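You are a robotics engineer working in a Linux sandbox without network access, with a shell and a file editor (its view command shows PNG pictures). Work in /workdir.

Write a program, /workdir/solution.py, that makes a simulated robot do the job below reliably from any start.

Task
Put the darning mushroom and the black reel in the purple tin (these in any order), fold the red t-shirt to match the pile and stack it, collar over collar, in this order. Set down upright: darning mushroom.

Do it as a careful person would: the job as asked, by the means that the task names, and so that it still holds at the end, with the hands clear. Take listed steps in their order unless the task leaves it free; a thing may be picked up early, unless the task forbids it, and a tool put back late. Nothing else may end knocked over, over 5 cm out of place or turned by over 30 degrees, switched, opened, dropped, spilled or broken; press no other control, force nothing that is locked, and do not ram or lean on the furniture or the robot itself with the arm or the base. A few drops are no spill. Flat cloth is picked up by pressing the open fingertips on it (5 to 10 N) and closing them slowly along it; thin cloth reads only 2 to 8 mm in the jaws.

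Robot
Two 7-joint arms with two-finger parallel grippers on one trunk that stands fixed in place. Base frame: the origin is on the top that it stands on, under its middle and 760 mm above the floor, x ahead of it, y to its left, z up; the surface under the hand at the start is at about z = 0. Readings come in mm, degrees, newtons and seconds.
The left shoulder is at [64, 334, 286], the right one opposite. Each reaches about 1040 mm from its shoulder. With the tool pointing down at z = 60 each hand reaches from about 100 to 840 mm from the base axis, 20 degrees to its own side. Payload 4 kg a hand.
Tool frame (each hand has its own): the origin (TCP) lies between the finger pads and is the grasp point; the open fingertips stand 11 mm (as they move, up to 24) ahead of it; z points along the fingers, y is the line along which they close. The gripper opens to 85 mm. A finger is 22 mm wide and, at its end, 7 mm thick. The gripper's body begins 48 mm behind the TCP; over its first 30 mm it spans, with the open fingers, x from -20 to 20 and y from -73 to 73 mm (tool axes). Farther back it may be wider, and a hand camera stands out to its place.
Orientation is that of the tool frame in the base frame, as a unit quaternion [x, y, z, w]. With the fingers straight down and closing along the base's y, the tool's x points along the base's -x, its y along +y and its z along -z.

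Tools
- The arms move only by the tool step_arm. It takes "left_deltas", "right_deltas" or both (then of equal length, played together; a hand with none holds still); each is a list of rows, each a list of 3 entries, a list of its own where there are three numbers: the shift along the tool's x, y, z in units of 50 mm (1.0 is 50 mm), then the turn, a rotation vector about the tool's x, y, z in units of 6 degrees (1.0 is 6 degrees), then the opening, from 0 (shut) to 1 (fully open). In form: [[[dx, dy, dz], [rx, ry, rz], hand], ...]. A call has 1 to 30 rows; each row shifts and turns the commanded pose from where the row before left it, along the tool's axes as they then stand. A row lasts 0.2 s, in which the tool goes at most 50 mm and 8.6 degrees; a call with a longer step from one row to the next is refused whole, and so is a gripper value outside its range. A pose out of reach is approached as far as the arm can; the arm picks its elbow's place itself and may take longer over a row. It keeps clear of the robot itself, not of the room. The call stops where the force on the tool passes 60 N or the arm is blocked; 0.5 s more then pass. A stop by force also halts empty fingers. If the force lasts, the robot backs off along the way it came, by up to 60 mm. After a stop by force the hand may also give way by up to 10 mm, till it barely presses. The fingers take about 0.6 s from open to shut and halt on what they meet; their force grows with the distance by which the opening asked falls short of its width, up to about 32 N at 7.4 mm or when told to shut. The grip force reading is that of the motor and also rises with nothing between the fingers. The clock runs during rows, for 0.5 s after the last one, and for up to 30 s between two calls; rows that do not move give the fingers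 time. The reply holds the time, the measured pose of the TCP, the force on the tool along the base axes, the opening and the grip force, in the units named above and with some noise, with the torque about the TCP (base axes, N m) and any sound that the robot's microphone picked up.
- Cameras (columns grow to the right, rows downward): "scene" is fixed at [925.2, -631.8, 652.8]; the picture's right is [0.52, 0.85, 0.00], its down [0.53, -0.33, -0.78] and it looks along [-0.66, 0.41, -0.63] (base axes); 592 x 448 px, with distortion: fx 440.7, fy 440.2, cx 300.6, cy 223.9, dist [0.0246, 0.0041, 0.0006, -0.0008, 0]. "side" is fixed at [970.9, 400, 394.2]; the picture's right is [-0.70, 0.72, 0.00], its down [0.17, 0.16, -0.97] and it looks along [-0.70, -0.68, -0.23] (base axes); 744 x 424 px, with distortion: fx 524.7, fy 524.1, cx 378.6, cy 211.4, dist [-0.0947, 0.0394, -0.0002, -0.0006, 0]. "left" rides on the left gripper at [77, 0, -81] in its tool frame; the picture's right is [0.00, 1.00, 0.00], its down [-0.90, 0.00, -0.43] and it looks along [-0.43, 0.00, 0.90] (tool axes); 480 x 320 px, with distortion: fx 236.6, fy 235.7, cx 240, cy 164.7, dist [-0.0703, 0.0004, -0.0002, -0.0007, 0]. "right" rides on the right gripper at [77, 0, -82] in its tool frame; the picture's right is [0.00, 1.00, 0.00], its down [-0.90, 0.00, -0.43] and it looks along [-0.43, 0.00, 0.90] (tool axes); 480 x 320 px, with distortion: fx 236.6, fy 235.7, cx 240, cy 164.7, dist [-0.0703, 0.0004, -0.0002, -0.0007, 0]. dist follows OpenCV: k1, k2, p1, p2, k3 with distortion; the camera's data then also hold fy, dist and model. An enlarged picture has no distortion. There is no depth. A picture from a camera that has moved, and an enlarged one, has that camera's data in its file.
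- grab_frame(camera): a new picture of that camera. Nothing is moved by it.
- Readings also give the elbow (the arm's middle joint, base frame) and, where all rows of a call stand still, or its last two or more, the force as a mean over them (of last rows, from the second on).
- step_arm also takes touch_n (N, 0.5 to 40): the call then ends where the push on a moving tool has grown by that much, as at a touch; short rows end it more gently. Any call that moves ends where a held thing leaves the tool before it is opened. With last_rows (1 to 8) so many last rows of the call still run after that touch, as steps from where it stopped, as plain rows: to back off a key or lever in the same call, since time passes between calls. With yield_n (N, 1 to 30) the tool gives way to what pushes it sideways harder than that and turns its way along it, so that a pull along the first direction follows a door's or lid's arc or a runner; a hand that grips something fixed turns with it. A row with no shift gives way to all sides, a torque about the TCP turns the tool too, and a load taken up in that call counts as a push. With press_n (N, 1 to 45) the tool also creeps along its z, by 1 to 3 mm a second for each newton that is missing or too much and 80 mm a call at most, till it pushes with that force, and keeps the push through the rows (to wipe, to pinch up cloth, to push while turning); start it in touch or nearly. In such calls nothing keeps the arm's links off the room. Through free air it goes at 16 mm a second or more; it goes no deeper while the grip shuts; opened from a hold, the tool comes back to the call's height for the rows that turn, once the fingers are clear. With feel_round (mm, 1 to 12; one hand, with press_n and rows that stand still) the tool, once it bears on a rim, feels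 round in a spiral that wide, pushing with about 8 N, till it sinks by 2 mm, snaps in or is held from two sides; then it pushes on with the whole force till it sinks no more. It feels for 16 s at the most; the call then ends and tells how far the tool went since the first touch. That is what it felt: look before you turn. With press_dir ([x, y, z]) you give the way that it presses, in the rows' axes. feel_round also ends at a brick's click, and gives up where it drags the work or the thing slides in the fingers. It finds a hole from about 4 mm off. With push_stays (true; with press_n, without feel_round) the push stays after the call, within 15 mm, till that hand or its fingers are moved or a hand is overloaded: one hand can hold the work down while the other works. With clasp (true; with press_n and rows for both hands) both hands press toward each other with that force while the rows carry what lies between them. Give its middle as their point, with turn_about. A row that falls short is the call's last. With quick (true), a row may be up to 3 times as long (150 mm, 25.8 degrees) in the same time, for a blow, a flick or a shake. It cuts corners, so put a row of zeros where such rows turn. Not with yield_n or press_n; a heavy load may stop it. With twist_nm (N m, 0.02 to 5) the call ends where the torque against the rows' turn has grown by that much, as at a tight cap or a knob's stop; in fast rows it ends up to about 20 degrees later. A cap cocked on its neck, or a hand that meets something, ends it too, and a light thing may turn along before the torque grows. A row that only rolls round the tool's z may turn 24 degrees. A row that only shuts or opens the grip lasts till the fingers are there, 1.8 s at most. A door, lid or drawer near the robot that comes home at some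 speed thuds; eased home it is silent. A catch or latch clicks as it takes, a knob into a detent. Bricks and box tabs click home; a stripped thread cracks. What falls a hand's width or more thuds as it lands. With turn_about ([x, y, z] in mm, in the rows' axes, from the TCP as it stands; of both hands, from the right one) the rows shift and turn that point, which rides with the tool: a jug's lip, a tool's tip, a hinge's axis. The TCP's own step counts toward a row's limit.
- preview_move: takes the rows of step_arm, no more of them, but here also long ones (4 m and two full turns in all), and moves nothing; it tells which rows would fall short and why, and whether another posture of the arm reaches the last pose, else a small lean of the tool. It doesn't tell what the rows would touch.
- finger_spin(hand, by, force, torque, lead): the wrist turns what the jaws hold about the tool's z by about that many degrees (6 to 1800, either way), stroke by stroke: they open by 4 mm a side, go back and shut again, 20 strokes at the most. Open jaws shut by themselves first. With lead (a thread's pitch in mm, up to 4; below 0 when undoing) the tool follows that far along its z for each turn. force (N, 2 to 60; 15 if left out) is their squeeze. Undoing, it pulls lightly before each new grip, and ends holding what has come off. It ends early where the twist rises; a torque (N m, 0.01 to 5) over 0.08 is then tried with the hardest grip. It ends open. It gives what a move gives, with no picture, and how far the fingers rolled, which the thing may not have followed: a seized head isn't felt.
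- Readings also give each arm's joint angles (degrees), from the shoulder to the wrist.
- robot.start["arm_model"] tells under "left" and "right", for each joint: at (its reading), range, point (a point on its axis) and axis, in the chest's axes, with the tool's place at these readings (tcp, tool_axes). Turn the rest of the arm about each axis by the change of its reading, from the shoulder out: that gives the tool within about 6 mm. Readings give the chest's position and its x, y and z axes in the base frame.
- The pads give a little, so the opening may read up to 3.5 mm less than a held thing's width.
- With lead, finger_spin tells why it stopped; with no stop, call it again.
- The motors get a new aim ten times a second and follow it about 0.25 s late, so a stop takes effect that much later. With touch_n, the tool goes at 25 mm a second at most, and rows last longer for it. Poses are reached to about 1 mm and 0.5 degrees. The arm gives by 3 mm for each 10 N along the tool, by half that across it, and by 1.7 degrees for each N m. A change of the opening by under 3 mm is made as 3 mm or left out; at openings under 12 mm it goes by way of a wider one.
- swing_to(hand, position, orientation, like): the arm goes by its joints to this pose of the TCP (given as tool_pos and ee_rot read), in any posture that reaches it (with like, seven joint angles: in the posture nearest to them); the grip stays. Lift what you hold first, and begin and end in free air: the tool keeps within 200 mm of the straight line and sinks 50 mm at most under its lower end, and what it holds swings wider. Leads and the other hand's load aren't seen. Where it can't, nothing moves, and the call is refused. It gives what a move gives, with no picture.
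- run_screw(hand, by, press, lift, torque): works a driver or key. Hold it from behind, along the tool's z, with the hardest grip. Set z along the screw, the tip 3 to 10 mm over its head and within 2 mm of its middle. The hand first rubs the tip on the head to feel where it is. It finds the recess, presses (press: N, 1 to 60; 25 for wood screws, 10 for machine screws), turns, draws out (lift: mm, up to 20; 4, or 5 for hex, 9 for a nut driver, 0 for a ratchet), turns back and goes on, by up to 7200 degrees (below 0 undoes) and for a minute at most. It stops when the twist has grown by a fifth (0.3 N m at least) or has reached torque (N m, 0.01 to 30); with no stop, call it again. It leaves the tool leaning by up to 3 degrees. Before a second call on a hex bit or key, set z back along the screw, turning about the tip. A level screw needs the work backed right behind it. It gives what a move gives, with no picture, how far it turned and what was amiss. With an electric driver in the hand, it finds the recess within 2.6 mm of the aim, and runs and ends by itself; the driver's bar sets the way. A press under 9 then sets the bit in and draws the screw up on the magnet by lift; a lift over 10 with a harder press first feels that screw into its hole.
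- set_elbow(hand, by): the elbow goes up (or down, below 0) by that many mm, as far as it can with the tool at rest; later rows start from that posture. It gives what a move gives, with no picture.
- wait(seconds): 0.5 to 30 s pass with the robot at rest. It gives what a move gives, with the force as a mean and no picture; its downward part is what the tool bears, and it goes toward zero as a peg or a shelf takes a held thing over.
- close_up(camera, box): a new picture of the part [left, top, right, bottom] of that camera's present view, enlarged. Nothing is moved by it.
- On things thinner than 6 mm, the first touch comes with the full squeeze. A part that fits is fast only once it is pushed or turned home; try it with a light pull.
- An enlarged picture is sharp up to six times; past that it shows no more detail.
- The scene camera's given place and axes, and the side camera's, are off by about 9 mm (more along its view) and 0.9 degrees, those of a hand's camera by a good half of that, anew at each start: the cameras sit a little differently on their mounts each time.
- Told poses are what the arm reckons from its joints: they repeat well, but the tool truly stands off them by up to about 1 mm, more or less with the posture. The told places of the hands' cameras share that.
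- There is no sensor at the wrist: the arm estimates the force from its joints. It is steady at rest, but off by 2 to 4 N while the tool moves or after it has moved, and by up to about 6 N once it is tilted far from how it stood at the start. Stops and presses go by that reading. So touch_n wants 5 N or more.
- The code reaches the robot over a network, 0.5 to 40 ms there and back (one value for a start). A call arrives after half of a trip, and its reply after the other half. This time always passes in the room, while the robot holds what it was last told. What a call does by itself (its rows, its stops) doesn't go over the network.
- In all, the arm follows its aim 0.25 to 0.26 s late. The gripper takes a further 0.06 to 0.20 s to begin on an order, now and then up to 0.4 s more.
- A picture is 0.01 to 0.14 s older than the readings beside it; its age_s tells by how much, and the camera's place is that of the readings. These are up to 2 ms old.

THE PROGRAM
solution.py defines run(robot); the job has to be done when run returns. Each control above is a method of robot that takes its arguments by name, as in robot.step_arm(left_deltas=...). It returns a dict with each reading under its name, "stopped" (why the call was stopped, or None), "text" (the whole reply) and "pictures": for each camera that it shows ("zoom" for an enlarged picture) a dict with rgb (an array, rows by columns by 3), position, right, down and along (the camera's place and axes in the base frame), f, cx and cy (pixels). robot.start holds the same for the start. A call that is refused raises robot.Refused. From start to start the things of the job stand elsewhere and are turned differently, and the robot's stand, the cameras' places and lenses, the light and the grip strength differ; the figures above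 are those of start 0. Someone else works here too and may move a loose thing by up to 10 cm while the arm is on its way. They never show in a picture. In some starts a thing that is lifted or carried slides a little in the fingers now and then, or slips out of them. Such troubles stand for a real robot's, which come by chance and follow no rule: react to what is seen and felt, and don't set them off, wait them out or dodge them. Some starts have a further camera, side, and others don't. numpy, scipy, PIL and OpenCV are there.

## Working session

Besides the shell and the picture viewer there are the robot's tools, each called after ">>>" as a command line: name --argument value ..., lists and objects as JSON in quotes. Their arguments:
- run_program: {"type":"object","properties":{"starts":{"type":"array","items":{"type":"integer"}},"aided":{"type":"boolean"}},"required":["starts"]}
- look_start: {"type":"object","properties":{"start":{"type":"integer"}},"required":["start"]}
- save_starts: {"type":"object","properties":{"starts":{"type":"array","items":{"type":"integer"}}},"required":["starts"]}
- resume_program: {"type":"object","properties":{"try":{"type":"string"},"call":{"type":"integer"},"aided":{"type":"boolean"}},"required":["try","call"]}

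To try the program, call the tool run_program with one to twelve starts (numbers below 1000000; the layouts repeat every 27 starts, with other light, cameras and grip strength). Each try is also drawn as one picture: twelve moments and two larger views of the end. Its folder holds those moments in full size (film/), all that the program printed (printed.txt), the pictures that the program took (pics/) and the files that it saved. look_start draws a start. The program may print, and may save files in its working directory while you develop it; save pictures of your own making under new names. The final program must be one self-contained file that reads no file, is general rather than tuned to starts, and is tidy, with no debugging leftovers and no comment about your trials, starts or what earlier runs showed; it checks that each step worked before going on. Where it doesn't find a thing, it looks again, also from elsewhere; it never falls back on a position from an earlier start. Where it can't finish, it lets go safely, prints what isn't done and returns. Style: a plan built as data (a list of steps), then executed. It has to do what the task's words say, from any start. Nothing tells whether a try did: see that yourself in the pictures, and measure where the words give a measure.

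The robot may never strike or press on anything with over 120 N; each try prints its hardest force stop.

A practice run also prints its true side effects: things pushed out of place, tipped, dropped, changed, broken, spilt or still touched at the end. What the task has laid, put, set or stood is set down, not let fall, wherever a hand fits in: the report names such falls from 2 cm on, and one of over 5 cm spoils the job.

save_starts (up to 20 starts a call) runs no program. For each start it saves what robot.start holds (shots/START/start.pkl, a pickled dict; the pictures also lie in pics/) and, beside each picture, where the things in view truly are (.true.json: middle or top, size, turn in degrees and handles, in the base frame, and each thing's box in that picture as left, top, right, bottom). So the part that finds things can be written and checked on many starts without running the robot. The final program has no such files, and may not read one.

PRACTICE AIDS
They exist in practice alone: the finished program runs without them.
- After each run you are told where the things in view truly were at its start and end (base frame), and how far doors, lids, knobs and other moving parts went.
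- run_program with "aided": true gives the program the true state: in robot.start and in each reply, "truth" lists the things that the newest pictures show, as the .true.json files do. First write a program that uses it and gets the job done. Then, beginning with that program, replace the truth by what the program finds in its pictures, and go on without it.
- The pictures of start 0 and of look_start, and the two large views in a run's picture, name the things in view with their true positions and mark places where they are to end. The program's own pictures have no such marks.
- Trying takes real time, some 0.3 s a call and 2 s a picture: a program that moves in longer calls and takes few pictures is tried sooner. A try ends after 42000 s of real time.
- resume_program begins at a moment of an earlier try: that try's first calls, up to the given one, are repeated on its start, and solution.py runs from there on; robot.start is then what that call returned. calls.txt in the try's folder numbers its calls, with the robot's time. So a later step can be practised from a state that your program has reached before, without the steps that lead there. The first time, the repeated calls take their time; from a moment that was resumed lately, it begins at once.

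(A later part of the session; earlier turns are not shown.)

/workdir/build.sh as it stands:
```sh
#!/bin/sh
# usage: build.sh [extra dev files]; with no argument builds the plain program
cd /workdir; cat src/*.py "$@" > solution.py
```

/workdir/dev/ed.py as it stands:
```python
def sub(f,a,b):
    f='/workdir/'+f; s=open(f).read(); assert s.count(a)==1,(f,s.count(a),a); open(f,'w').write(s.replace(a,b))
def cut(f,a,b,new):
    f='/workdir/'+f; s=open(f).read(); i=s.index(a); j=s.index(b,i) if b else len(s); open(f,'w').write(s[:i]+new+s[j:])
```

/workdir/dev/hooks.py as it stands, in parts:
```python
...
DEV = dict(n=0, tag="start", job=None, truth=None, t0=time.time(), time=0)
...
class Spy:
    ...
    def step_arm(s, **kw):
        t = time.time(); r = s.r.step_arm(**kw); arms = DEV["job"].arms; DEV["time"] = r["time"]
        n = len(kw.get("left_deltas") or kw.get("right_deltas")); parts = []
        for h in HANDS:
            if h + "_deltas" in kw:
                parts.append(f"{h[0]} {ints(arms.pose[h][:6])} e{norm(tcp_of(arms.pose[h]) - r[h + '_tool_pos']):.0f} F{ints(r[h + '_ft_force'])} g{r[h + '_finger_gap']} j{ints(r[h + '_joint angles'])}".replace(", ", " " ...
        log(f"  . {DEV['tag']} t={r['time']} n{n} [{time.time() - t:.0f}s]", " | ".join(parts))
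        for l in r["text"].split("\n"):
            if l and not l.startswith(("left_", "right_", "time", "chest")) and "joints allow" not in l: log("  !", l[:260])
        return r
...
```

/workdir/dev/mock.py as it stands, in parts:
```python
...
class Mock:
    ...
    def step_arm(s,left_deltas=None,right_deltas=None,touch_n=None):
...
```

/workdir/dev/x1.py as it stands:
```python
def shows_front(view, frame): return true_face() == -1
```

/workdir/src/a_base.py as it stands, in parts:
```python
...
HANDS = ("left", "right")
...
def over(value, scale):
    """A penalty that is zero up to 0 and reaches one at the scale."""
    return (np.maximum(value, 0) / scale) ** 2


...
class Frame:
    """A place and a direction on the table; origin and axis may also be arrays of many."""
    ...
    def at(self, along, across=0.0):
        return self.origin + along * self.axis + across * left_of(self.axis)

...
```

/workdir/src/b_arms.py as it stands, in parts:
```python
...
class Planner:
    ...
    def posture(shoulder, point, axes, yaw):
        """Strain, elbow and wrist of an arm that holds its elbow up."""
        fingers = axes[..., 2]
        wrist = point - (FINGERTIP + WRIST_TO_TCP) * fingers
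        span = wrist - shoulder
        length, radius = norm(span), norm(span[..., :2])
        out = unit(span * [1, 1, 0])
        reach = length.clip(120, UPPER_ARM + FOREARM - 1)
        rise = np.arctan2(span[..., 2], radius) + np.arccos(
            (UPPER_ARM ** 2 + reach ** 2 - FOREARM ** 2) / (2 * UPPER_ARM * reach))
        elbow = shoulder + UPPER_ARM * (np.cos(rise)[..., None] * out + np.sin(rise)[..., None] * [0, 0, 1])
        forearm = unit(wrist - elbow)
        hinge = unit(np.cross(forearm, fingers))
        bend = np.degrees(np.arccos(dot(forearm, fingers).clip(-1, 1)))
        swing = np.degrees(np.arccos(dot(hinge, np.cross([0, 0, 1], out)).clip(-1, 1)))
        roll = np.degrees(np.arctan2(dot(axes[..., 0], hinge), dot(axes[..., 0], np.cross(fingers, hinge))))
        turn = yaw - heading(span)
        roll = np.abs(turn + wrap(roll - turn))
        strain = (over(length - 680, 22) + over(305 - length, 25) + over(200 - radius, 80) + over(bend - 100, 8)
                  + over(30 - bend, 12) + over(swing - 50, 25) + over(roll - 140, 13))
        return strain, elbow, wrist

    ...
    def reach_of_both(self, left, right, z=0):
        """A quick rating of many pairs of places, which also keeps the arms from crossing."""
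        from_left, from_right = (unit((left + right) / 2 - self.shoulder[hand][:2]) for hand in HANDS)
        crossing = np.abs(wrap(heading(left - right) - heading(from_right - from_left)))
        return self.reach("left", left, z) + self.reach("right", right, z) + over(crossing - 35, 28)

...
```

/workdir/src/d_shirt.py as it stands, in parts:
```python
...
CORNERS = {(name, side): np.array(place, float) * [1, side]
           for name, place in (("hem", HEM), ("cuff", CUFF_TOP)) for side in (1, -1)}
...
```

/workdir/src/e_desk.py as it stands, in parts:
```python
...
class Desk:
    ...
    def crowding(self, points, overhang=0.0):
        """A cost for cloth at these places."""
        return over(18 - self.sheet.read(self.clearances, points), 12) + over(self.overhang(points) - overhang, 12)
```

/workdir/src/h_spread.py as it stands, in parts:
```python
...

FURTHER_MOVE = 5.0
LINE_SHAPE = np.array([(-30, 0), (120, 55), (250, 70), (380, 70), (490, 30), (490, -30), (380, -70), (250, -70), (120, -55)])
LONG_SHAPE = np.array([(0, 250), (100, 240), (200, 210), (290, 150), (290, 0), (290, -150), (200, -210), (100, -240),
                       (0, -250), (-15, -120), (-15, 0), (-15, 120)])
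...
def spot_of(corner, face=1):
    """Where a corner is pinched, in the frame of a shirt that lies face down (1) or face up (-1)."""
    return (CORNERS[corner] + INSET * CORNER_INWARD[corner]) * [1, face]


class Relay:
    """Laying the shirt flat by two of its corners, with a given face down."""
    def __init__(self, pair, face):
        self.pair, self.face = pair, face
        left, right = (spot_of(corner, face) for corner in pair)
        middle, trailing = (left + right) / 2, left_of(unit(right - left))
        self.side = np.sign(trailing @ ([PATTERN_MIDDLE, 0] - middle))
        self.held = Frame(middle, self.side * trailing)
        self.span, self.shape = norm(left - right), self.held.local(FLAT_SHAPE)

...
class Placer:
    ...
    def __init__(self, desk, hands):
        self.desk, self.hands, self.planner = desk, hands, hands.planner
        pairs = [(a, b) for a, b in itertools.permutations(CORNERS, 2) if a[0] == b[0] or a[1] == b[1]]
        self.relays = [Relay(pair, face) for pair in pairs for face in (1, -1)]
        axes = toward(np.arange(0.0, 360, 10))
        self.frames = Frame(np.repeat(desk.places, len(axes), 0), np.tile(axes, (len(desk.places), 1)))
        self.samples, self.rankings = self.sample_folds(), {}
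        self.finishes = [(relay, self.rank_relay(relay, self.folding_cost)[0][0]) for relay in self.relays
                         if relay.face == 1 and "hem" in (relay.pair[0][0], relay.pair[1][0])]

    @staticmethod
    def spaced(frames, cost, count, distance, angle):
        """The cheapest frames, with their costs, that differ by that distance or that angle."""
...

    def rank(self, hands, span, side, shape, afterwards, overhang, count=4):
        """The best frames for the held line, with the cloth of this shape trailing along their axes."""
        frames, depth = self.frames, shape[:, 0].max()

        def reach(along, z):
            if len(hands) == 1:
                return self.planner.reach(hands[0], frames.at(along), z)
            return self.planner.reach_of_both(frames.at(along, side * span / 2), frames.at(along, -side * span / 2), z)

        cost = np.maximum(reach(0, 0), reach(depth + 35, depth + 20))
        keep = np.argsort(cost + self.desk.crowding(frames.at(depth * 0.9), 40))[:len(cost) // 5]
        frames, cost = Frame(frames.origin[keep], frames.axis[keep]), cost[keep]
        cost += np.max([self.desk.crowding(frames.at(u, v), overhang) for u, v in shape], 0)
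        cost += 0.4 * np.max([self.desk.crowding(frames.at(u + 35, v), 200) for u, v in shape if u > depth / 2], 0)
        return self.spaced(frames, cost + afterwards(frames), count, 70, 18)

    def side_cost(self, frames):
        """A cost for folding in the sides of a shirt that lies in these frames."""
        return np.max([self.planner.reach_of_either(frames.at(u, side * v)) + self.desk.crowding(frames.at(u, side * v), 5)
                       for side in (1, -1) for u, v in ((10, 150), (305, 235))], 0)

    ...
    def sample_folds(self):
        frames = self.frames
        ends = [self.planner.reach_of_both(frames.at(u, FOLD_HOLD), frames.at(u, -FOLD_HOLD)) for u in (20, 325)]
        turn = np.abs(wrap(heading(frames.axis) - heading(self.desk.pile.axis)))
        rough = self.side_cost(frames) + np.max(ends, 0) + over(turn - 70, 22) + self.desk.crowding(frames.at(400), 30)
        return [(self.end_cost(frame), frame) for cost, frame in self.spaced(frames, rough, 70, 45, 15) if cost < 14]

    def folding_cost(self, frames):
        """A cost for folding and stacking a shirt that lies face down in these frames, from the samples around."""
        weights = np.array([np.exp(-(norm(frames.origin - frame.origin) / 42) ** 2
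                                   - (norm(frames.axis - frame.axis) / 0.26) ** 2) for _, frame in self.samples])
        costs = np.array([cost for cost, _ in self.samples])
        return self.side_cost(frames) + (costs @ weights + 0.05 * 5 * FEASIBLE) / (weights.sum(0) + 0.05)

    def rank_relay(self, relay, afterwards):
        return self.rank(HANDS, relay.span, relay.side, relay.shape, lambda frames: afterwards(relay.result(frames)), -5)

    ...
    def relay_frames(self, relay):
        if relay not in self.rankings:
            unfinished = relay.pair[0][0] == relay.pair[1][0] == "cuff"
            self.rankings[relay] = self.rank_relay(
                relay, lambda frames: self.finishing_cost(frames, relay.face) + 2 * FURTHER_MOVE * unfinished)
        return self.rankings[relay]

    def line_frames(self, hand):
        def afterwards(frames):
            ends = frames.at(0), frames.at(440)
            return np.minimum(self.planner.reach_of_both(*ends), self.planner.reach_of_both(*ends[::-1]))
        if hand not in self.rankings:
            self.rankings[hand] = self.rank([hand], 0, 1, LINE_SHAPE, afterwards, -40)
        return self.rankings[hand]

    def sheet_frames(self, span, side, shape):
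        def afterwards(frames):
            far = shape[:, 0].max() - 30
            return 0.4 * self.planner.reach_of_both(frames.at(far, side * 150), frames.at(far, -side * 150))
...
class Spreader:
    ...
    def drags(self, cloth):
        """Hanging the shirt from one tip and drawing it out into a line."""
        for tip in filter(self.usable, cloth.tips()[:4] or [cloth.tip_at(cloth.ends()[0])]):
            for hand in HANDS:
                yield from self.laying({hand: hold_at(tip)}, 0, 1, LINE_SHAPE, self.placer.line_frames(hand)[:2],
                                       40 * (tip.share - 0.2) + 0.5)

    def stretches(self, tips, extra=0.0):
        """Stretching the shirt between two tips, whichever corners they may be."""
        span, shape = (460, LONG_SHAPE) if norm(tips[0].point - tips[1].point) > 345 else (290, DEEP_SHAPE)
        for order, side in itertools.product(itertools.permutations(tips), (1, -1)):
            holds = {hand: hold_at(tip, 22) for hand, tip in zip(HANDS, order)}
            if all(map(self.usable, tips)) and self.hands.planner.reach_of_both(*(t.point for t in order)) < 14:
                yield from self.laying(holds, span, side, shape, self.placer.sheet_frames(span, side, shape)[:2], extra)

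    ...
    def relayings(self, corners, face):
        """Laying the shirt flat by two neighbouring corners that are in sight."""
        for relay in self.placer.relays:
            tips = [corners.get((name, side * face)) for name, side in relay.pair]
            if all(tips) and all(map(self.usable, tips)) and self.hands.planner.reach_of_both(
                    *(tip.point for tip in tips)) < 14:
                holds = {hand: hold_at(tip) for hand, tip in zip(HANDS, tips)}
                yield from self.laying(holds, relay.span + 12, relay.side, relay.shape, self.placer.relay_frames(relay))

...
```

```bash
cd /workdir; cat dev/mock.py; grep -n -B6 -A3 "arms 41" mock/m_start1/log.txt | cut -c1-260; grep -n -B5 -A3 -i "194" mock/m_start0/log.txt | grep -B5 -A3 '!' | cut -c1-260 | head -40
```

```text
"""Local stand-in: IK arms, a crude cloth without self-collision, and flat-shaded pictures."""
import sys,os,json,glob,time,pickle,numpy as np,cv2
sys.path.insert(0,'/workdir/dev')
from common import load,proj
from kin import Arm
from scipy.spatial.transform import Rotation as Rot
from scipy.spatial import Delaunay
HALF=np.array([(0,155),(260,155),(243,191),(305,245),(365,162),(408,57),(394,28),(388,0)],float); POLY=np.r_[HALF,HALF[-2::-1]*[1,-1]]
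def R2(a): a=np.radians(a); return np.array([[np.cos(a),-np.sin(a)],[np.sin(a),np.cos(a)]])
class Cloth:
    def __init__(s,centre,rng,state):
        P=[]
        for a,b in zip(POLY,np.roll(POLY,-1,0)):
            n=max(1,round(np.linalg.norm(b-a)/22)); P+=[a+(b-a)*k/n for k in range(n)]
        c=POLY.astype('f4')
        P+=[(u,v+(i%2)*11) for i,u in enumerate(np.arange(0,410,19.)) for v in np.arange(-250,250,22.) if cv2.pointPolygonTest(c,(u,v+(i%2)*11),True)>12]
        s.uv=P=np.array(P); T=Delaunay(P).simplices; s.T=T=T[[cv2.pointPolygonTest(c,tuple(P[t].mean(0)),True)>0.5 for t in T]]
        E=np.unique(np.sort(np.r_[T[:,:2],T[:,1:],T[:,::2]],1),axis=0); s.groups=[]; E=list(map(tuple,E))
        while E:
            used=set(); g=[]; rest=[]
            for e in E:
                if e[0] in used or e[1] in used: rest.append(e)
                else: g.append(e); used|=set(e)
            g=np.array(g); s.groups.append((g[:,0],g[:,1],np.linalg.norm(P[g[:,0]]-P[g[:,1]],axis=1))); E=rest
        s.idx=[np.linalg.norm(P-k,axis=1).argmin() for k in((0,155),(0,-155),(305,-245),(305,245),(388,0))]
        X=P-[200,0]
        if state=='heap':
            for k in range(4):
                X=X-X.mean(0); n=R2(rng.uniform(0,360))[0]; d=X@n-rng.uniform(15,50); X=X-2*np.maximum(d,0)[:,None]*n
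            X=X-X.mean(0)
        else: X=(X*[1,state[1]])@R2(state[0]).T
        s.X=np.c_[X+centre,np.zeros(len(X))]; s.pins={}
    def step(s,tips,ground):
        if not s.pins: return
        X=s.X; w=np.ones(len(X))
        for h,(i,o) in s.pins.items(): X[i]=tips[h]+o; w[i]=0
        for it in range(3):
            old=X.copy(); g=ground(X); X[:,2]=np.where(w>0,np.maximum(X[:,2]-5,np.minimum(g,X[:,2]+3)),X[:,2])
            for k in range(4):
                for h,(i,o) in s.pins.items():
                    d=X-X[i[0]]; L=np.linalg.norm(d,axis=1)+1e-9; m=np.linalg.norm(s.uv-s.uv[i[0]],axis=1)*1.03+8
                    X-=d*(np.maximum(L-m,0)/L*w)[:,None]
                ww=w*np.where(X[:,2]<=g+.5,.25,1)
                for a,b,L0 in s.groups:
                    d=X[b]-X[a]; L=np.linalg.norm(d,axis=1)+1e-9; e=L-L0; e=np.where((e<0)&(ww[a]+ww[b]<.6),e*.05,np.where(e<0,e*.8,e))
                    c=d*(e/L/(ww[a]+ww[b]+1e-9))[:,None]; X[a]+=c*ww[a,None]; X[b]-=c*ww[b,None]
                X[:,2]=np.where(w>0,np.maximum(X[:,2],np.minimum(g,old[:,2]+3)),X[:,2])
            st=(X[:,2]<=g+.5)&(w>0); m=np.linalg.norm(X[st,:2]-old[st,:2],axis=1)+1e-9
            X[st,:2]=old[st,:2]+(X[st,:2]-old[st,:2])*(np.maximum(m-.8,0)/m)[:,None]
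class Mock:
    class Refused(Exception): pass
    def __init__(s,i,state='heap',seed=0):
        s.start=load(i); s.st={k:v for k,v in s.start.items() if k not in('pictures',)}; s.st['pictures']={}
        s.arm={h:Arm(s.start,h) for h in('left','right')}; s.q={h:s.arm[h].q0.copy() for h in s.arm}; s.t=0; s.calls=0
        s.cmd={h:(np.array(s.st[h+'_tool_pos'],float),Rot.from_quat(s.st[h+'_ee_rot'])) for h in s.arm}; s.gap={h:85. for h in s.arm}
        T={}
        for j in ([i,1] if i in(1,2,5,6,7,10,16,21,22,23) else [i] if i==11 else [i,0,4,8,9,13,14,3]):
          for f in glob.glob(f'/workdir/shots/{j}/pics/*.true.json'):
            for t in json.load(open(f))['things']:
                if 'centre' in t: T.setdefault(t['name'],t)
        s.T=T; s.lay='A' if i in(1,2,5,6,7,10,16,21,22,23) else 'C' if i==11 else 'B'
        s.D={'A':(np.eye(2),np.zeros(2)),'C':(np.eye(2),np.array([0,-200.])),'B':(R2(45),np.array([353,-495.]))}[s.lay]
        s.obj={n:np.array(T[n]['centre'][:2]+[9.]) for n in('darning mushroom','black reel')}; s.held={}
        s.cloth=Cloth(np.array(T['red t-shirt']['centre'][:2]),np.random.default_rng(seed+i),state)
        s.mount={}
        for h in s.arm:
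            p=s.start['pictures'][h]; R=s.cmd[h][1].as_matrix()
            s.mount[h]=(np.array(p['position'])-s.cmd[h][0])@R,np.array([p[k] for k in('right','down','along')])@R
        s.gains={c:sys.modules['sol'].white_gains(p['rgb']) for c,p in s.start['pictures'].items()}
        s.worst=dict(short=0,near=1e9)
    def toD(s,P): return (P[...,:2]-s.D[1])@s.D[0]
    def ground(s,X):
        p=s.T['folded yellow t-shirt']; l=(X[:,:2]-p['centre'][:2])@R2(p['yaw'])
        return np.where((np.abs(l)<[95,115]).all(1),51.,np.where(s.toD(X)[:,0]>556,-700.,0))
    def step_arm(s,left_deltas=None,right_deltas=None,touch_n=None):
        rows={h:r for h,r in(('left',left_deltas),('right',right_deltas)) if r}; n=len(next(iter(rows.values()))); assert n<=30 and all(len(r)==n for r in rows.values())
        txt=''; stopped=None; s.calls+=1
        tipof=lambda h:s.cmd[h][0]+s.cmd[h][1].apply([0,0,24])
        for k in range(n):
            t0={h:tipof(h) for h in s.arm}
            for h,r in rows.items():
                d,w,g=r[k]; assert np.linalg.norm(d)<=1 and np.linalg.norm(w)*6<=8.6 and 0<=g<=1
                p,R=s.cmd[h]; p=p+R.apply(np.array(d)*50); R=R*Rot.from_rotvec(np.array(w)*6,degrees=True); s.cmd[h]=p,R
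                s.q[h],e,a=s.arm[h].ik(p,R.as_matrix(),s.q[h],5)
                if e>4 or a>2: txt+=f'{h} {k} short {e:.0f} {a:.0f} q{np.degrees(s.q[h]).astype(int)}; '; s.worst['short']=max(s.worst['short'],e)
                old,s.gap[h]=s.gap[h],g*85; tip=tipof(h)
                if old>=1>s.gap[h]:
                    for nme,o in s.obj.items():
                        if np.linalg.norm(o[:2]-p[:2])<12 and p[2]<o[2]+64: s.held[h]=nme,R.inv().apply(o-p)
                    X=s.cloth.X; dd=np.linalg.norm(X[:,:2]-tip[:2],axis=1); i=np.argsort(dd); i=i[dd[i]<max(13,min(dd.min()+.1,17))]
                    if h not in s.held and len(i) and tip[2]<s.ground(tip[None])[0]+22:
                        i=i[:1] if np.ptp(s.cloth.uv[i],axis=0).max()<30 else i; s.cloth.pins[h]=i,(X[i]-tip)*[1,1,0]*.5
                if s.gap[h]>10:
                    if h in s.held and s.gap[h]>30: s.held.pop(h)
                    if s.cloth.pins.pop(h,None) and not s.cloth.pins: s.cloth.X[:,2]=np.maximum(s.ground(s.cloth.X),np.minimum(0,s.cloth.X[:,2]))
                if h in s.held:
                    nme,o=s.held[h]; s.obj[nme]=p+R.apply(o)
                    if touch_n and s.obj[nme][2]<13: stopped='touch'
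            m=max(1,int(max(np.linalg.norm(tipof(h)-t0[h]) for h in s.arm)/9))
            for j in range(m): s.cloth.step({h:t0[h]+(tipof(h)-t0[h])*(j+1)/m for h in s.arm},s.ground)
            if touch_n and len(s.cloth.pins)==2:
                a,b=(s.cloth.uv[s.cloth.pins[h][0]] for h in s.arm)
                if np.linalg.norm(tipof('left')-tipof('right'))>np.linalg.norm(a[:,None]-b,axis=-1).min()+8: stopped='touch'
            L=[]
            for h in s.arm:
                x,X,P,A=s.arm[h].fk(s.q[h]); c=[P[1],P[3],P[5],x-60*X[:,2]]; L.append(np.concatenate([np.linspace(a,b,10) for a,b in zip(c,c[1:])]))
            near=np.linalg.norm(L[0][:,None]-L[1],axis=-1).min(); s.worst['near']=min(s.worst['near'],near)
            if near<115: txt+=f'row {k} arms {near:.0f}; '
            s.t+=.2
            if stopped: break
        for h in s.arm:
            x,X,P,_=s.arm[h].fk(s.q[h]); s.st[h+'_tool_pos']=list(x); s.st[h+'_ee_rot']=list(Rot.from_matrix(X).as_quat()); s.st[h+'_joint angles']=list(np.degrees(s.q[h])); s.st[h+'_elbow']=list(P[3])
            s.st[h+'_finger_gap']=max(round(s.gap[h],1),3.5*(h in s.cloth.pins),{'darning mushroom':21,'black reel':24}[s.held[h][0]] if h in s.held else 0)
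        s.t+=.5; s.st['time']=round(s.t,1); s.st['text']=txt[:200]; s.st['stopped']=stopped; return dict(s.st)
    def cam(s,c):
        p=dict(s.start['pictures'][c]); p['cam']=c
        if c in s.arm:
            R=Rot.from_quat(s.st[c+'_ee_rot']).as_matrix(); p['position']=s.st[c+'_tool_pos']+R@s.mount[c][0]
            p['right'],p['down'],p['along']=s.mount[c][1]@R.T
        return p
    def render(s,p):
        H,W=p['rgb'].shape[:2]; u,v=np.meshgrid(np.arange(W),np.arange(H)); K=np.array([[p['f'],0,p['cx']],[0,p.get('fy',p['f']),p['cy']],[0,0,1]])
        f=cv2.undistortPoints(np.stack([u,v],-1).reshape(-1,1,2).astype('f4'),K,np.array(p.get('dist',[0]*5),float))[:,0]
        r=np.c_[f,np.ones(len(f))]@np.array([p[k] for k in('right','down','along')]); G=s.toD(p['position']+r*(-p['position'][2]/np.minimum(r[:,2],-.01))[:,None])
        im=np.zeros((H*W,3),'u1'); im[:]=(100,96,88); im[(G[:,0]<290)&(G[:,1]>-430)]=(75,48,10); im[(G[:,0]>556)|(G[:,0]<-350)]=(90,95,100); im=im.reshape(H,W,3)
        def poly(P,col):
            uv,z=proj({**p,'dist':None},P)
            if z.min()>20 and (np.abs(uv-[W/2,H/2]).max(1)<[W*.8]).any():
                if (np.abs(uv-[W/2,H/2]).max()<W): uv=proj(p,P)[0]
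                cv2.fillConvexPoly(im,cv2.convexHull((uv*16).astype('i4')),col,shift=4)
        def box(c,size,yaw,z0,z1,col): poly(np.array([np.r_[c[:2]+R2(yaw)@(np.array(size[:2])*[a,b]/2),z] for a in(1,-1) for b in(1,-1) for z in(z0,z1)]),col)
        def cyl(c,r0,r1,z0,z1,col): poly(np.array([np.r_[c[:2]+R2(a)[0]*r,z] for a in range(0,360,20) for r,z in((r0,z0),(r1,z1))]),col)
        B=lambda x,y:s.D[0]@[x,y]+s.D[1]; a0=45*(s.lay=='B')
        box(B(431,-560),(260,240),a0,0,25,(40,70,130)); box(B(-190,-120),(220,500),a0,0,40,(60,110,100))
        for n,col in(('small work board',(70,70,70)),('white pile board',(150,150,150)),('folded yellow t-shirt',(145,125,52)),('purple tin',(50,26,76))):
            t=s.T[n]; box(np.array(t['centre']),t['size'],t['yaw'],*t['foot_top_z'],col)
        t=s.T['folded yellow t-shirt']; c=np.array(t['centre'][:2])+R2(t['yaw'])@[0,70]; box(c,(90,8),t['yaw'],51,51,(120,104,44))
        for b in((60,330),(60,-330),(0,0)): cyl(np.array(b),46,46,0,135,(120,120,120))
        o=s.obj['darning mushroom']; cyl(o,27,10,o[2]+3,o[2]+15,(125,99,70)); cyl(o,9,9,o[2],o[2]+64,(125,99,70)); o=s.obj['black reel']; cyl(o,12,12,o[2],o[2]+40,(28,28,28)); [cyl(o,r,r,o[2]+40,o[2]+40,(c,c,c)) for r,c in((12.7,150),(10.4,40),(5.5,150),(3,25))]
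        X=s.cloth.X+[0,0,4]; uv,z=proj(p,X); ok=(z>30)&(np.abs(proj({**p,'dist':None},X)[0]-[W/2,H/2]).max(1)<W*.9)&(X[:,2]>-5)
        for t in s.cloth.T[ok[s.cloth.T].all(1)]:
            a=np.cross(X[t[1]]-X[t[0]],X[t[2]]-X[t[0]])[2]>0
            cv2.fillConvexPoly(im,(uv[t]*16).astype('i4'),(140,62,54) if a else (115,50,44),shift=4)
        return {**p,'rgb':(im/s.gains[p['cam']]).astype('u1')}
    def truth(s):
        C=s.cloth.X[s.cloth.idx].round().tolist()
        return [dict(name='red t-shirt',own_corners=C[:4],neck=C[4],lies_open=0,top_z=0)]+[dict(name=n,centre=list(o.round()),tilt=0) for n,o in s.obj.items()]
    def grab_frame(s,camera): return dict(pictures={camera:s.render(s.cam(camera))},truth=s.truth())
    def close_up(s,camera,box):
        p=s.cam(camera); H,W=p['rgb'].shape[:2]; assert 0<=box[0]<box[2]<=W and 0<=box[1]<box[3]<=H; k=W/(box[2]-box[0])
        p.update(f=p['f']*k,cx=(p['cx']-box[0])*k,cy=(p['cy']-box[1])*k); p.pop('dist'); p.pop('fy')
        return dict(pictures={'zoom':s.render(p)},truth=s.truth())
if __name__=='__main__':
    i=int(sys.argv[1]); d=f'/workdir/mock/m_start{i}'; os.system(f'rm -rf {d}'); os.makedirs(d); os.chdir(d)
    import types; mod=types.ModuleType('sol'); sys.modules['sol']=mod; mod.MOCK=True
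    exec(compile(open('/workdir/solution.py').read(),'/workdir/solution.py','exec'),mod.__dict__)
    m=Mock(i,eval(sys.argv[2]) if len(sys.argv)>2 else 'heap'); t=time.time(); mod.run(m); print('sim',round(m.t),'calls',m.calls,'wall',round(time.time()-t),m.worst)
664-LOOK p151_look_left.pkl t=982.3 wall=107 spread 0.82 truth [[139, 98, 0], [425, -57, 0], [428, -282, 0], [4, -168, 0], [184, -293, 0]] 0 0
665-FIT [299, 82] -106 0.51 [('hem', -1), ('cuff', 1), ('cuff', -1)] flat False foldcost [0.0, 7.2]
666-FACE p152_face_zleft.pkl -1 true -1
667-TRY relayings
668-CHOSE cost 19.6 span 454 left [7, -167] in 60 -> [202, 139, 15] right [402, -282] in 179 -> [550, -153, 10] stroke 50 cpu 1.1
669-  . pinch t=988.8 n30 [0s] l [5 -189 73 -30 21 -12] e0 F[0 0 0] g40.0 j[114 40 5 98 31 43 -104] | r [422 -293 71 89 0 -12] e0 F[0 0 0] g40.0 j[22 28 8 117 13 39 64]
670:  ! row 8 arms 94; row 9 arms 54; row 10 arms 41; row 11 arms 71; row 12 arms 114; 
671-CORR p153_pinch_left.pkl [0, 0]
672-CORR p154_pinch_right.pkl [1, 0]
673-  . pinch t=990.1 n4 [0s] l [5 -189 3 -30 21 -12] e0 F[0 0 0] g40.0 j[115 47 6 99 35 34 -110] | r [423 -293 1 89 0 -12] e0 F[0 0 0] g40.0 j[22 38 8 120 15 27 59]
801-FIT [838, -182] -138 0.58 [('cuff', 1), ('cuff', -1)] flat False foldcost [1.1, 18.0]
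802-FACE p175_face_zright.pkl -1 true -1
803-TRY relayings
804-CHOSE cost 25.0 span 454 left [468, -246] in -83 -> [607, -140, 12] right [758, -546] in 87 -> [762, -567, 13] stroke 20 cpu 0.2
805-  . pinch t=1153.7 n22 [0s] l [456 -227 73 7 -24 -3] e174 F[0 0 0] g40.0 j[44 91 9 11 -33 115 -68] | r [766 -566 71 -3 12 -1] e0 F[0 0 0] g40.0 j[-20 63 -1 42 -3 64 18]
806:  ! left 17 short 42 7 q[ 43  74   9  11 -30 106 -45]; left 18 short 143 24 q[ 43  82   8  11 -32 115 -60]; left 19 short 194 29 q[ 44  88   8  11 -34 115 -72]; left 20 short 181 29 q[ 44  89   9  11 -33 
807-  trouble in pinch a hand did not reach its pose
808-  trouble in perform a hand did not reach its pose
809-## spread the shirt face down: a hand did not reach its pose
```

```bash
cd /workdir; cat dev/ed.py; python3 - <<'E'
import sys; sys.path.insert(0,'dev')
from ed import *
sub('src/b_arms.py','''        strain = (over(length - 680, 22) + over(305 - length, 25) + over(200 - radius, 80) + over(bend - 100, 8)
                  + over(30 - bend, 12) + over(swing - 50, 25) + over(roll - 140, 13))''','''        strain = (over(length - 680, 22) + over(length - 716, 4) + over(305 - length, 25) + over(200 - radius, 80)
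                  + over(bend - 100, 8) + over(30 - bend, 12) + over(swing - 50, 25) + over(roll - 140, 13))''')
sub('dev/hooks.py','''        t = time.time(); r = s.r.step_arm(**kw)''','''        if time.time() - DEV["t0"] > DEV.get("limit", 8400): raise RuntimeError("dev time limit")
        t = time.time(); r = s.r.step_arm(**kw)''')
E
./build.sh dev/hooks.py dev/x1.py; (OMP_NUM_THREADS=1 timeout 500 python3 dev/mock.py 1 "(60,1)" | tail -3) & (OMP_NUM_THREADS=1 timeout 500 python3 dev/mock.py 0 "(45,-1)" | tail -3); wait; ls runs | tail -3
```

```text
def sub(f,a,b):
    f='/workdir/'+f; s=open(f).read(); assert s.count(a)==1,(f,s.count(a),a); open(f,'w').write(s.replace(a,b))
def cut(f,a,b,new):
    f='/workdir/'+f; s=open(f).read(); i=s.index(a); j=s.index(b,i) if b else len(s); open(f,'w').write(s[:i]+new+s[j:])
all steps are done
sim 152 calls 67 wall 30 {'short': 0, 'near': np.float64(131.95567924276358)}
spread the shirt face down: the cloth is not where it was seen
not done: spread the shirt face down; fold in its left side; fold in its right side; fold up its hem; stack it on the pile
sim 1915 calls 758 wall 195 {'short': np.float64(59.05962426496385), 'near': np.float64(114.41930876268577)}
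010_start5
010_start8
010_start9
```

```bash
cd /workdir; grep -E "^(LOOK|FIT|FACE|TRY|CHOSE|##|STRETCH)" mock/m_start0/log.txt | cut -c1-200 | head -40
```

```text
LOOK p020_look_right.pkl t=45.9 wall=23 spread 0.99 truth [[651, -613, 0], [432, -394, 0], [584, -115, 0], [930, -461, 0], [816, -229, 0]] 0 0
FIT [541, -505] 45 0.08 [('hem', 1), ('hem', -1), ('cuff', 1), ('cuff', -1)] flat True foldcost [0.6, 3.5]
FACE p021_face_zright.pkl -1 true -1
TRY relayings
CHOSE cost 19.1 span 288 left [457, -394] in -1 -> [305, -297, 15] right [651, -587] in 90 -> [403, -568, 13] stroke -160 cpu 1.1
STRETCH 288 -> 270
LOOK p027_look_left.pkl t=70.9 wall=27 spread 0.83 truth [[423, -545, 0], [341, -289, 0], [605, -200, 0], [717, -492, 0], [719, -298, 0]] 0 0
FIT [351, -431] 19 0.44 [('hem', 1), ('hem', -1)] flat False foldcost [1.8, 1.1]
FACE p028_face_zleft.pkl -1 true -1
TRY relayings
CHOSE cost 21.3 span 288 left [336, -303] in 4 -> [305, -297, 16] right [419, -542] in 37 -> [403, -568, 12] stroke -160 cpu 0.9
STRETCH 288 -> 260
LOOK p031_look_right.pkl t=91.4 wall=30 spread 0.67 truth [[401, -555, 0], [313, -307, 0], [592, -179, 0], [713, -433, 0], [652, -269, 0]] 0 0
FIT [576, -592] 95 0.66 [('cuff', 1)] flat False foldcost [0.1, 18.0]
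TRY untanglings
CHOSE cost 2.2 span 460 left [327, -310] in -10 -> [698, -134, 17] right [705, -441] in 136 -> [778, -587, 13] stroke 10 cpu 0.3
STRETCH 460 -> 407
LOOK p034_look_right.pkl t=115.9 wall=32 spread 0.42 truth [[508, -354, 0], [697, -159, 0], [509, -223, 0], [774, -559, 0], [535, -487, 0]] 0 0
TRY untanglings
CHOSE cost 4.3 span 290 left [688, -171] in -146 -> [330, -355, 13] right [480, -251] in -24 -> [475, -606, 10] stroke -150 cpu 0.9
STRETCH 290 -> 224
LOOK p037_look_right.pkl t=141.0 wall=34 spread 0.58 truth [[606, -239, 0], [351, -372, 0], [496, -529, 0], [730, -323, 0], [673, -445, 0]] 0 0
FIT [394, -181] -50 0.64 [] flat False foldcost [6.4, 18.0]
TRY untanglings
CHOSE cost 2.0 span 460 left [727, -299] in -105 -> [698, -134, 19] right [475, -565] in 33 -> [778, -587, 14] stroke 10 cpu 0.5
STRETCH 460 -> 373
LOOK p041_look_right.pkl t=162.1 wall=37 spread 0.53 truth [[493, -236, 0], [470, -544, 0], [735, -554, 0], [698, -186, 0], [572, -375, 0]] 0 0
TRY untanglings
CHOSE None cpu 0.0
TRY drags
CHOSE cost 1.0 span 0 right [688, -188] in -155 -> [618, -145, 10] stroke 70 cpu 0.2
LOOK p043_look_right.pkl t=182.2 wall=39 spread 0.18 truth [[535, -463, 0], [479, -537, 0], [555, -538, 0], [622, -144, 0], [536, -372, 0]] 0 0
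TRY untanglings
CHOSE cost 0.3 span 460 left [618, -166] in -99 -> [698, -134, 18] right [471, -532] in 10 -> [778, -587, 14] stroke 10 cpu 0.2
STRETCH 460 -> 402
LOOK p048_look_right.pkl t=204.0 wall=41 spread 0.50 truth [[527, -466, 0], [778, -560, 0], [482, -539, 0], [693, -157, 0], [518, -305, 0]] 0 0
TRY untanglings
CHOSE cost 0.6 span 460 left [690, -178] in -117 -> [698, -134, 16] right [506, -540] in 7 -> [778, -587, 14] stroke 10 cpu 0.2
STRETCH 460 -> 408
LOOK p051_look_right.pkl t=225.5 wall=42 spread 0.48 truth [[451, -198, 0], [560, -484, 0], [757, -554, 0], [681, -154, 0], [590, -387, 0]] 0 0
```

```bash
cd /workdir; cat dev/t_place.py; OMP_NUM_THREADS=1 python3 dev/t_place.py 0 2>&1 | cut -c1-220 | tail -40
```

```text
import sys,os,types,time; sys.path.insert(0,'/workdir/dev')
from mock import *
i=int(sys.argv[1]); os.makedirs('/tmp/tp',exist_ok=True); os.chdir('/tmp/tp')
S=types.ModuleType('sol'); sys.modules['sol']=S; exec(compile(''.join(open(f).read() for f in sorted(glob.glob('/workdir/src/*.py'))),'sol','exec'),S.__dict__)
m=Mock(i); job=S.Job(m); job.survey(); sh=job.shirt; P=sh.spreader.placer; H=sh.hands
I=lambda v:np.rint(v).astype(int).tolist(); D=lambda p:I(m.toD(np.asarray(p))); A=lambda v:I(S.wrap(S.heading(v)-45*(m.lay=='B')))
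def cloth_of(fr,poly):
    sheet=S.Sheet(fr.at(200),440,2.); return S.Cloth(sheet,sheet.fill([fr.at(u,v) for u,v in poly]))
def folds(fr):
    sh.frame=fr; out=[]
    c=cloth_of(fr,S.PATTERN)
    for side in(1,-1):
        holds=sh.flap_holds(c,side)
        t=H.choose([sh.flap_move(dict(zip(S.HANDS,o))) for o in S.itertools.permutations(holds,2)],99)
        o=[H.choose([sh.flap_move({h:hold}) for h in S.HANDS],99) for hold in holds]
        out.append('side[%s|%s]'%(t and round(t.cost),' '.join(str(x and round(x.cost)) for x in o)))
    got=[]; sh.handle=lambda mv,c:got.append(round(mv.cost)); job.desk.find_pile=lambda *a:0
    for poly,f in(([(0,95),(408,95),(408,-95),(0,-95)],sh.fold_hem),([(179,95),(408,95),(408,-95),(179,-95)],sh.stack)):
        sh.look=lambda *a:cloth_of(fr,poly)
        try: f()
        except S.Trouble: got.append(None)
    return ' '.join(out)+f' hem,stack {got}'
t=time.time()
for r in P.relays:
    if r.pair[0][1]==-1 and r.pair[0][0]==r.pair[1][0] and 0: continue
    rk=P.relay_frames(r); c,fr=rk[0]; res=r.result(fr)
    holds={h:S.Hold(fr.at(150,r.side*r.span/2*w),S.unit(fr.axis-w*r.side*S.left_of(fr.axis))) for h,w in zip(S.HANDS,(1,-1))}
    mv=H.choose(sh.spreader.laying(holds,r.span,r.side,r.shape,[(0,fr)]),99)
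    print(' '.join(f'{n[0]}{s:+d}' for n,s in r.pair),'f%+d'%r.face,'rank %.1f'%c,'lay',mv and round(mv.cost),'held',D(fr.origin),A(fr.axis),'shirt',D(res.origin),A(res.axis),'quick %.1f'%P.folding_cost(res),folds(res) if r.face==1 and P.folding_cost(res)<15 else '')
print(time.time()-t)
for h in S.HANDS: print(h,[(round(c,1),D(f.origin),A(f.axis)) for c,f in P.line_frames(h)[:2]])
for span,shape in((460,S.LONG_SHAPE),(290,S.DEEP_SHAPE)):
    for side in(1,-1): print(span,side,[(round(c,1),D(f.origin),A(f.axis)) for c,f in P.sheet_frames(span,side,shape)[:2]])
h+1 h-1 f+1 rank 4.7 lay 2 held [97, -33] -15 shirt [80, -28] -15 quick 2.9 side[35|2 2] side[None|0 0] hem,stack [1, 1]
h+1 h-1 f-1 rank 12.7 lay 4 held [453, -220] 155 shirt [468, -227] 155 quick 30.4 
h+1 c+1 f+1 rank 14.3 lay 4 held [419, -220] 155 shirt [389, 19] -131 quick 30.3 
h+1 c+1 f-1 rank 25.1 lay 3 held [46, -16] -25 shirt [248, 115] -99 quick 19.1 
h-1 h+1 f+1 rank 24.5 lay 3 held [487, -186] 165 shirt [503, -190] 165 quick 30.5 
h-1 h+1 f-1 rank 24.0 lay 5 held [29, 35] -25 shirt [13, 42] -25 quick 7.6 
h-1 c-1 f+1 rank 12.1 lay 4 held [29, -33] -15 shirt [205, 131] -89 quick 18.6 
h-1 c-1 f-1 rank 16.1 lay 7 held [300, -236] 115 shirt [431, -35] -171 quick 30.1 
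c+1 h+1 f+1 rank 27.8 lay 8 held [181, 18] -35 shirt [169, -222] 39 quick 19.5 
c+1 h+1 f-1 rank 23.3 lay 5 held [487, -16] -165 shirt [416, -246] 121 quick 30.2 
c+1 c-1 f+1 rank 14.6 lay 2 held [351, -152] 155 shirt [77, -24] -25 quick 3.3 side[7|1 0] side[None|0 0] hem,stack [2, 1]
c+1 c-1 f-1 rank 22.0 lay 3 held [80, -84] -25 shirt [354, -212] 155 quick 30.1 
c-1 h-1 f+1 rank 31.0 lay 2 held [419, -186] 145 shirt [198, -279] 71 quick 30.1 
c-1 h-1 f-1 rank 30.7 lay 2 held [131, -169] 35 shirt [352, -262] 109 quick 30.2 
c-1 c+1 f+1 rank 33.1 lay 2 held [131, -101] -15 shirt [423, -179] 165 quick 30.2 
c-1 c+1 f-1 rank 35.2 lay 20 held [419, -84] 165 shirt [127, -5] -15 quick 3.3 
5.604523420333862
left [(np.float64(0.9), [-22, 18], 5), (np.float64(1.2), [12, 86], -5)]
right [(np.float64(0.1), [470, 103], -155), (np.float64(0.2), [-22, -253], 45)]
460 1 [(np.float64(1.7), [80, -84], -25), (np.float64(1.9), [164, -101], -15)]
460 -1 [(np.float64(0.4), [368, -169], 145), (np.float64(0.4), [300, -203], 135)]
290 1 [(np.float64(2.6), [29, -33], -15), (np.float64(3.5), [-5, -101], -15)]
290 -1 [(np.float64(3.2), [436, -236], 155), (np.float64(4.6), [470, -169], 165)]
```

```bash
cd /workdir; python3 - <<'E'
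import sys; sys.path.insert(0,'dev')
from ed import *
sub('src/h_spread.py','''        self.samples, self.rankings = self.sample_folds(), {}
        self.finishes = [(relay, self.rank_relay(relay, self.folding_cost)[0][0]) for relay in self.relays
                         if relay.face == 1 and "hem" in (relay.pair[0][0], relay.pair[1][0])]
''','''        self.samples = self.sample_folds()
        self.rankings = self.rank_relays()
''')
cut('src/h_spread.py','    def rank(self, hands, span','    def side_cost','''    def layings(self, hands, span, side, shape, overhang):
        """The better frames for the held line, with cloth of this shape trailing along their axes, and their costs."""
        frames, depth = self.frames, shape[:, 0].max()

        def reach(along, z):
            if len(hands) == 1:
                return self.planner.reach(hands[0], frames.at(along), z)
            return self.planner.reach_of_both(frames.at(along, side * span / 2), frames.at(along, -side * span / 2), z)

        cost = np.maximum(reach(0, 0), reach(depth + 35, depth + 20))
        keep = np.argsort(cost + self.desk.crowding(frames.at(depth * 0.9), 40))[:len(cost) // 5]
        frames, cost = Frame(frames.origin[keep], frames.axis[keep]), cost[keep]
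        cost += np.max([self.desk.crowding(frames.at(u, v), overhang) for u, v in shape], 0)
        cost += 0.4 * np.max([self.desk.crowding(frames.at(u + 35, v), 200) for u, v in shape if u > depth / 2], 0)
        return frames, cost

    def rank(self, hands, span, side, shape, afterwards, overhang):
        frames, cost = self.layings(hands, span, side, shape, overhang)
        return self.spaced(frames, cost + afterwards(frames), 2, 70, 18)

''')
cut('src/h_spread.py','    def rank_relay(self','    def line_frames','''    def rank_relays(self):
        """The best frames for each relay, rated with all the moves that have to follow it till the shirt is folded."""
        layings, picks, costs = {}, {}, {}
        for relay in self.relays:
            layings[relay] = frames, cost = self.layings(HANDS, relay.span, relay.side, relay.shape, -5)
            result = relay.result(frames)
            picks[relay] = {pair: self.planner.reach_of_both(*(result.at(*spot_of(c, relay.face)) for c in pair))
                            for pair in RELAY_PAIRS}
            costs[relay] = cost + (self.folding_cost(result) if relay.finishes else np.inf)
        for _ in range(3):
            least = {relay: cost.min() for relay, cost in costs.items()}
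            for relay, (_, cost) in layings.items():
                onward = np.min([picks[relay][other.pair] + least[other] for other in self.relays], 0)
                costs[relay] = np.minimum(costs[relay], cost + FURTHER_MOVE + onward)
        return {relay: self.spaced(layings[relay][0], cost, 4, 70, 18) for relay, cost in costs.items()}

''')
sub('src/h_spread.py','''        pairs = [(a, b) for a, b in itertools.permutations(CORNERS, 2) if a[0] == b[0] or a[1] == b[1]]
        self.relays = [Relay(pair, face) for pair in pairs for face in (1, -1)]''','''        self.relays = [Relay(pair, face) for pair in RELAY_PAIRS for face in (1, -1)]''')
sub('src/h_spread.py','''FURTHER_MOVE = 5.0
''','''FURTHER_MOVE = 5.0
RELAY_PAIRS = [(a, b) for a, b in itertools.permutations(CORNERS, 2) if a[0] == b[0] or a[1] == b[1]]
''')
sub('src/h_spread.py','''        self.pair, self.face = pair, face
''','''        self.pair, self.face = pair, face
        self.finishes = face == 1 and any(name == "hem" for name, _ in pair)
''')
sub('src/h_spread.py','self.placer.relay_frames(relay))','self.placer.rankings[relay])')
sub('src/h_spread.py','self.placer.line_frames(hand)[:2]','self.placer.line_frames(hand)')
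sub('src/h_spread.py','self.placer.sheet_frames(span, side, shape)[:2]','self.placer.sheet_frames(span, side, shape)')
sub('dev/t_place.py','rk=P.relay_frames(r)','rk=P.rankings[r]')
E
for s in 0 1; do (OMP_NUM_THREADS=1 python3 dev/t_place.py $s 2>&1 | cut -c1-160 | head -17 > /tmp/tp$s.txt ) & done; wait; cat /tmp/tp0.txt /tmp/tp1.txt
```

```text
h+1 h-1 f+1 rank 4.7 lay 2 held [97, -33] -15 shirt [80, -28] -15 quick 2.9 side[35|2 2] side[None|0 0] hem,stack [1, 1]
h+1 h-1 f-1 rank 12.7 lay 4 held [453, -220] 155 shirt [468, -227] 155 quick 30.4 
h+1 c+1 f+1 rank 14.3 lay 4 held [419, -220] 155 shirt [389, 19] -131 quick 30.3 
h+1 c+1 f-1 rank 21.7 lay 3 held [46, -16] -25 shirt [248, 115] -99 quick 19.1 
h-1 h+1 f+1 rank 21.1 lay 3 held [487, -186] 165 shirt [503, -190] 165 quick 30.5 
h-1 h+1 f-1 rank 24.0 lay 5 held [29, 35] -25 shirt [13, 42] -25 quick 7.6 
h-1 c-1 f+1 rank 12.1 lay 4 held [29, -33] -15 shirt [205, 131] -89 quick 18.6 
h-1 c-1 f-1 rank 16.1 lay 7 held [300, -236] 115 shirt [431, -35] -171 quick 30.1 
c+1 h+1 f+1 rank 25.6 lay 3 held [63, 1] -25 shirt [92, -237] 49 quick 29.8 
c+1 h+1 f-1 rank 16.7 lay 2 held [419, -186] 145 shirt [198, -279] 71 quick 30.1 
c+1 c-1 f+1 rank 10.2 lay 2 held [385, -186] 145 shirt [137, -12] -35 quick 5.8 side[4|0 0] side[None|0 0] hem,stack [5, 1]
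c+1 c-1 f-1 rank 12.0 lay 3 held [80, -84] -25 shirt [354, -212] 155 quick 30.1 
c-1 h-1 f+1 rank 25.5 lay 2 held [419, -186] 145 shirt [198, -279] 71 quick 30.1 
c-1 h-1 f-1 rank 19.0 lay 4 held [80, -50] -5 shirt [189, -264] 69 quick 30.1 
c-1 c+1 f+1 rank 19.6 lay 2 held [131, -101] -15 shirt [423, -179] 165 quick 30.2 
c-1 c+1 f-1 rank 24.8 lay 1 held [351, -186] 145 shirt [103, -12] -35 quick 5.2 
3.3028862476348877
h+1 h-1 f+1 rank 9.4 lay 4 held [208, -7] -60 shirt [200, 7] -60 quick 6.2 side[0|0 0] side[34|0 34] hem,stack [2, 2]
h+1 h-1 f-1 rank 13.4 lay 2 held [496, -151] 170 shirt [513, -154] 170 quick 30.0 
h+1 c+1 f+1 rank 13.6 lay 2 held [472, -223] 160 shirt [422, 12] -126 quick 30.4 
h+1 c+1 f-1 rank 11.7 lay 7 held [88, -31] -20 shirt [278, 116] -94 quick 12.9 
h-1 h+1 f+1 rank 14.7 lay 2 held [400, -319] 110 shirt [406, -335] 110 quick 30.1 
h-1 h+1 f-1 rank 12.7 lay 16 held [160, -7] -50 shirt [149, 6] -50 quick 11.0 
h-1 c-1 f+1 rank 6.3 lay 3 held [136, -79] -20 shirt [326, 68] -94 quick 5.7 side[0|0 0] side[8|0 2] hem,stack [4, 1]
h-1 c-1 f-1 rank 13.1 lay 2 held [472, -223] 160 shirt [422, 12] -126 quick 30.4 
c+1 h+1 f+1 rank 6.7 lay 6 held [88, -55] 0 shirt [216, -259] 74 quick 5.7 side[24|2 3] side[1|0 0] hem,stack [3, 2]
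c+1 h+1 f-1 rank 15.0 lay 2 held [376, -319] 110 shirt [141, -269] 36 quick 11.8 
c+1 c-1 f+1 rank 12.2 lay 20 held [352, -247] 130 shirt [158, -16] -50 quick 8.3 side[0|0 0] side[28|0 28] hem,stack [7, 3]
c+1 c-1 f-1 rank 11.6 lay 3 held [208, -175] 20 shirt [493, -72] -160 quick 30.1 
c-1 h-1 f+1 rank 13.0 lay 3 held [448, -175] 150 shirt [236, -288] 76 quick 7.2 side[27|1 8] side[0|0 0] hem,stack [4, 2]
c-1 h-1 f-1 rank 12.1 lay 1 held [160, -223] 30 shirt [373, -336] 104 quick 30.1 
c-1 c+1 f+1 rank 13.8 lay 4 held [280, -31] -70 shirt [384, -316] 110 quick 30.0 
c-1 c+1 f-1 rank 12.5 lay 20 held [352, -247] 130 shirt [158, -16] -50 quick 8.3 
6.086240291595459
```

```bash
cd /workdir; ./build.sh dev/hooks.py dev/x1.py; (OMP_NUM_THREADS=1 timeout 100 python3 dev/mock.py 1 "(0,-1)" | tail -3) & (OMP_NUM_THREADS=1 timeout 100 python3 dev/mock.py 0 "(45,-1)" | tail -3); wait; for s in 0 1; do grep -E "^(FIT|FACE|CHOSE|##)" mock/m_start$s/log.txt | cut -c1-170 | head -16; echo; done
```

```text
FIT [541, -505] 45 0.08 [('hem', 1), ('hem', -1), ('cuff', 1), ('cuff', -1)] flat True foldcost [0.6, 3.5]
FACE p021_face_zright.pkl -1 true -1
CHOSE cost 17.2 span 309 left [601, -135] in -96 -> [351, -362, 14] right [457, -394] in -1 -> [549, -599, 10] stroke -140 cpu 0.9
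FIT [718, -532] 123 0.6 [('cuff', 1), ('cuff', -1)] flat False foldcost [0.2, 18.0]
FACE p026_face_zright.pkl -1 true -1
CHOSE cost 10.1 span 454 left [714, -162] in -119 -> [699, -137, 19] right [382, -362] in 23 -> [777, -584, 14] stroke 10 cpu 0.4
CHOSE cost 1.1 span 460 left [685, -169] in -163 -> [698, -134, 14] right [510, -515] in 37 -> [778, -587, 13] stroke 10 cpu 0.3
CHOSE cost 0.6 span 460 left [679, -181] in -158 -> [690, -203, 15] right [531, -542] in 112 -> [690, -663, 14] stroke 0 cpu 0.2
CHOSE cost 2.0 span 460 left [458, -320] in -3 -> [431, -258, 14] right [671, -621] in 164 -> [661, -656, 11] stroke -150 cpu 0.7
CHOSE None cpu 0.0
CHOSE cost 1.2 span 0 right [652, -601] in 71 -> [594, -73, 13] stroke 70 cpu 0.1
CHOSE cost 0.7 span 460 left [589, -90] in -137 -> [698, -134, 14] right [484, -480] in 82 -> [778, -587, 14] stroke 10 cpu 0.1
## spread the shirt face down: the cloth is not where it was seen
CHOSE None cpu 0.0
CHOSE cost 1.7 span 0 right [588, -93] in -143 -> [594, -73, 11] stroke 70 cpu 0.1
CHOSE cost 0.4 span 460 left [590, -92] in -133 -> [698, -134, 14] right [451, -453] in 29 -> [778, -587, 14] stroke 10 cpu 0.1

FIT [133, -122] 0 0.11 [('hem', 1), ('hem', -1), ('cuff', 1), ('cuff', -1)] flat True foldcost [0.0, 18.0]
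FACE p023_face_zright.pkl -1 true -1
CHOSE cost 10.3 span 454 left [434, 99] in -137 -> [206, 103, 13] right [447, -319] in 109 -> [498, -245, 10] stroke 40 cpu 1.4
CHOSE cost 0.1 span 460 left [196, 79] in -107 -> [432, 107, 12] right [240, -338] in 65 -> [512, -346, 10] stroke 10 cpu 0.3
CHOSE cost -1.1 span 460 left [409, 90] in -150 -> [432, 107, 12] right [261, -270] in 60 -> [512, -346, 10] stroke 10 cpu 0.3
CHOSE cost 0.3 span 460 left [419, 64] in -150 -> [432, 107, 12] right [264, -347] in 96 -> [512, -346, 10] stroke 10 cpu 0.3
CHOSE None cpu 0.0
CHOSE cost 3.0 span 0 right [489, -341] in 165 -> [304, 97, 11] stroke 110 cpu 0.2
CHOSE cost -0.7 span 460 left [312, 72] in -75 -> [432, 107, 12] right [421, -289] in 73 -> [512, -346, 10] stroke 10 cpu 0.1
CHOSE cost 0.0 span 460 left [235, -61] in -11 -> [432, 107, 11] right [486, -304] in 168 -> [512, -346, 10] stroke 10 cpu 0.6
CHOSE cost -1.6 span 460 left [202, -1] in -6 -> [432, 107, 11] right [493, -295] in 113 -> [512, -346, 10] stroke 10 cpu 0.5
CHOSE None cpu 0.0
CHOSE cost 2.1 span 0 right [424, 67] in -114 -> [304, 97, 11] stroke 110 cpu 0.1
CHOSE cost -0.8 span 460 left [312, 76] in -63 -> [432, 107, 12] right [477, -277] in 165 -> [512, -346, 10] stroke 10 cpu 0.2
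CHOSE cost -0.9 span 460 left [230, -59] in -26 -> [432, 107, 12] right [495, -319] in 126 -> [512, -346, 10] stroke 10 cpu 0.5
FIT [340, 49] -77 0.53 [('hem', -1)] flat False foldcost [45.5, 4.3]
```

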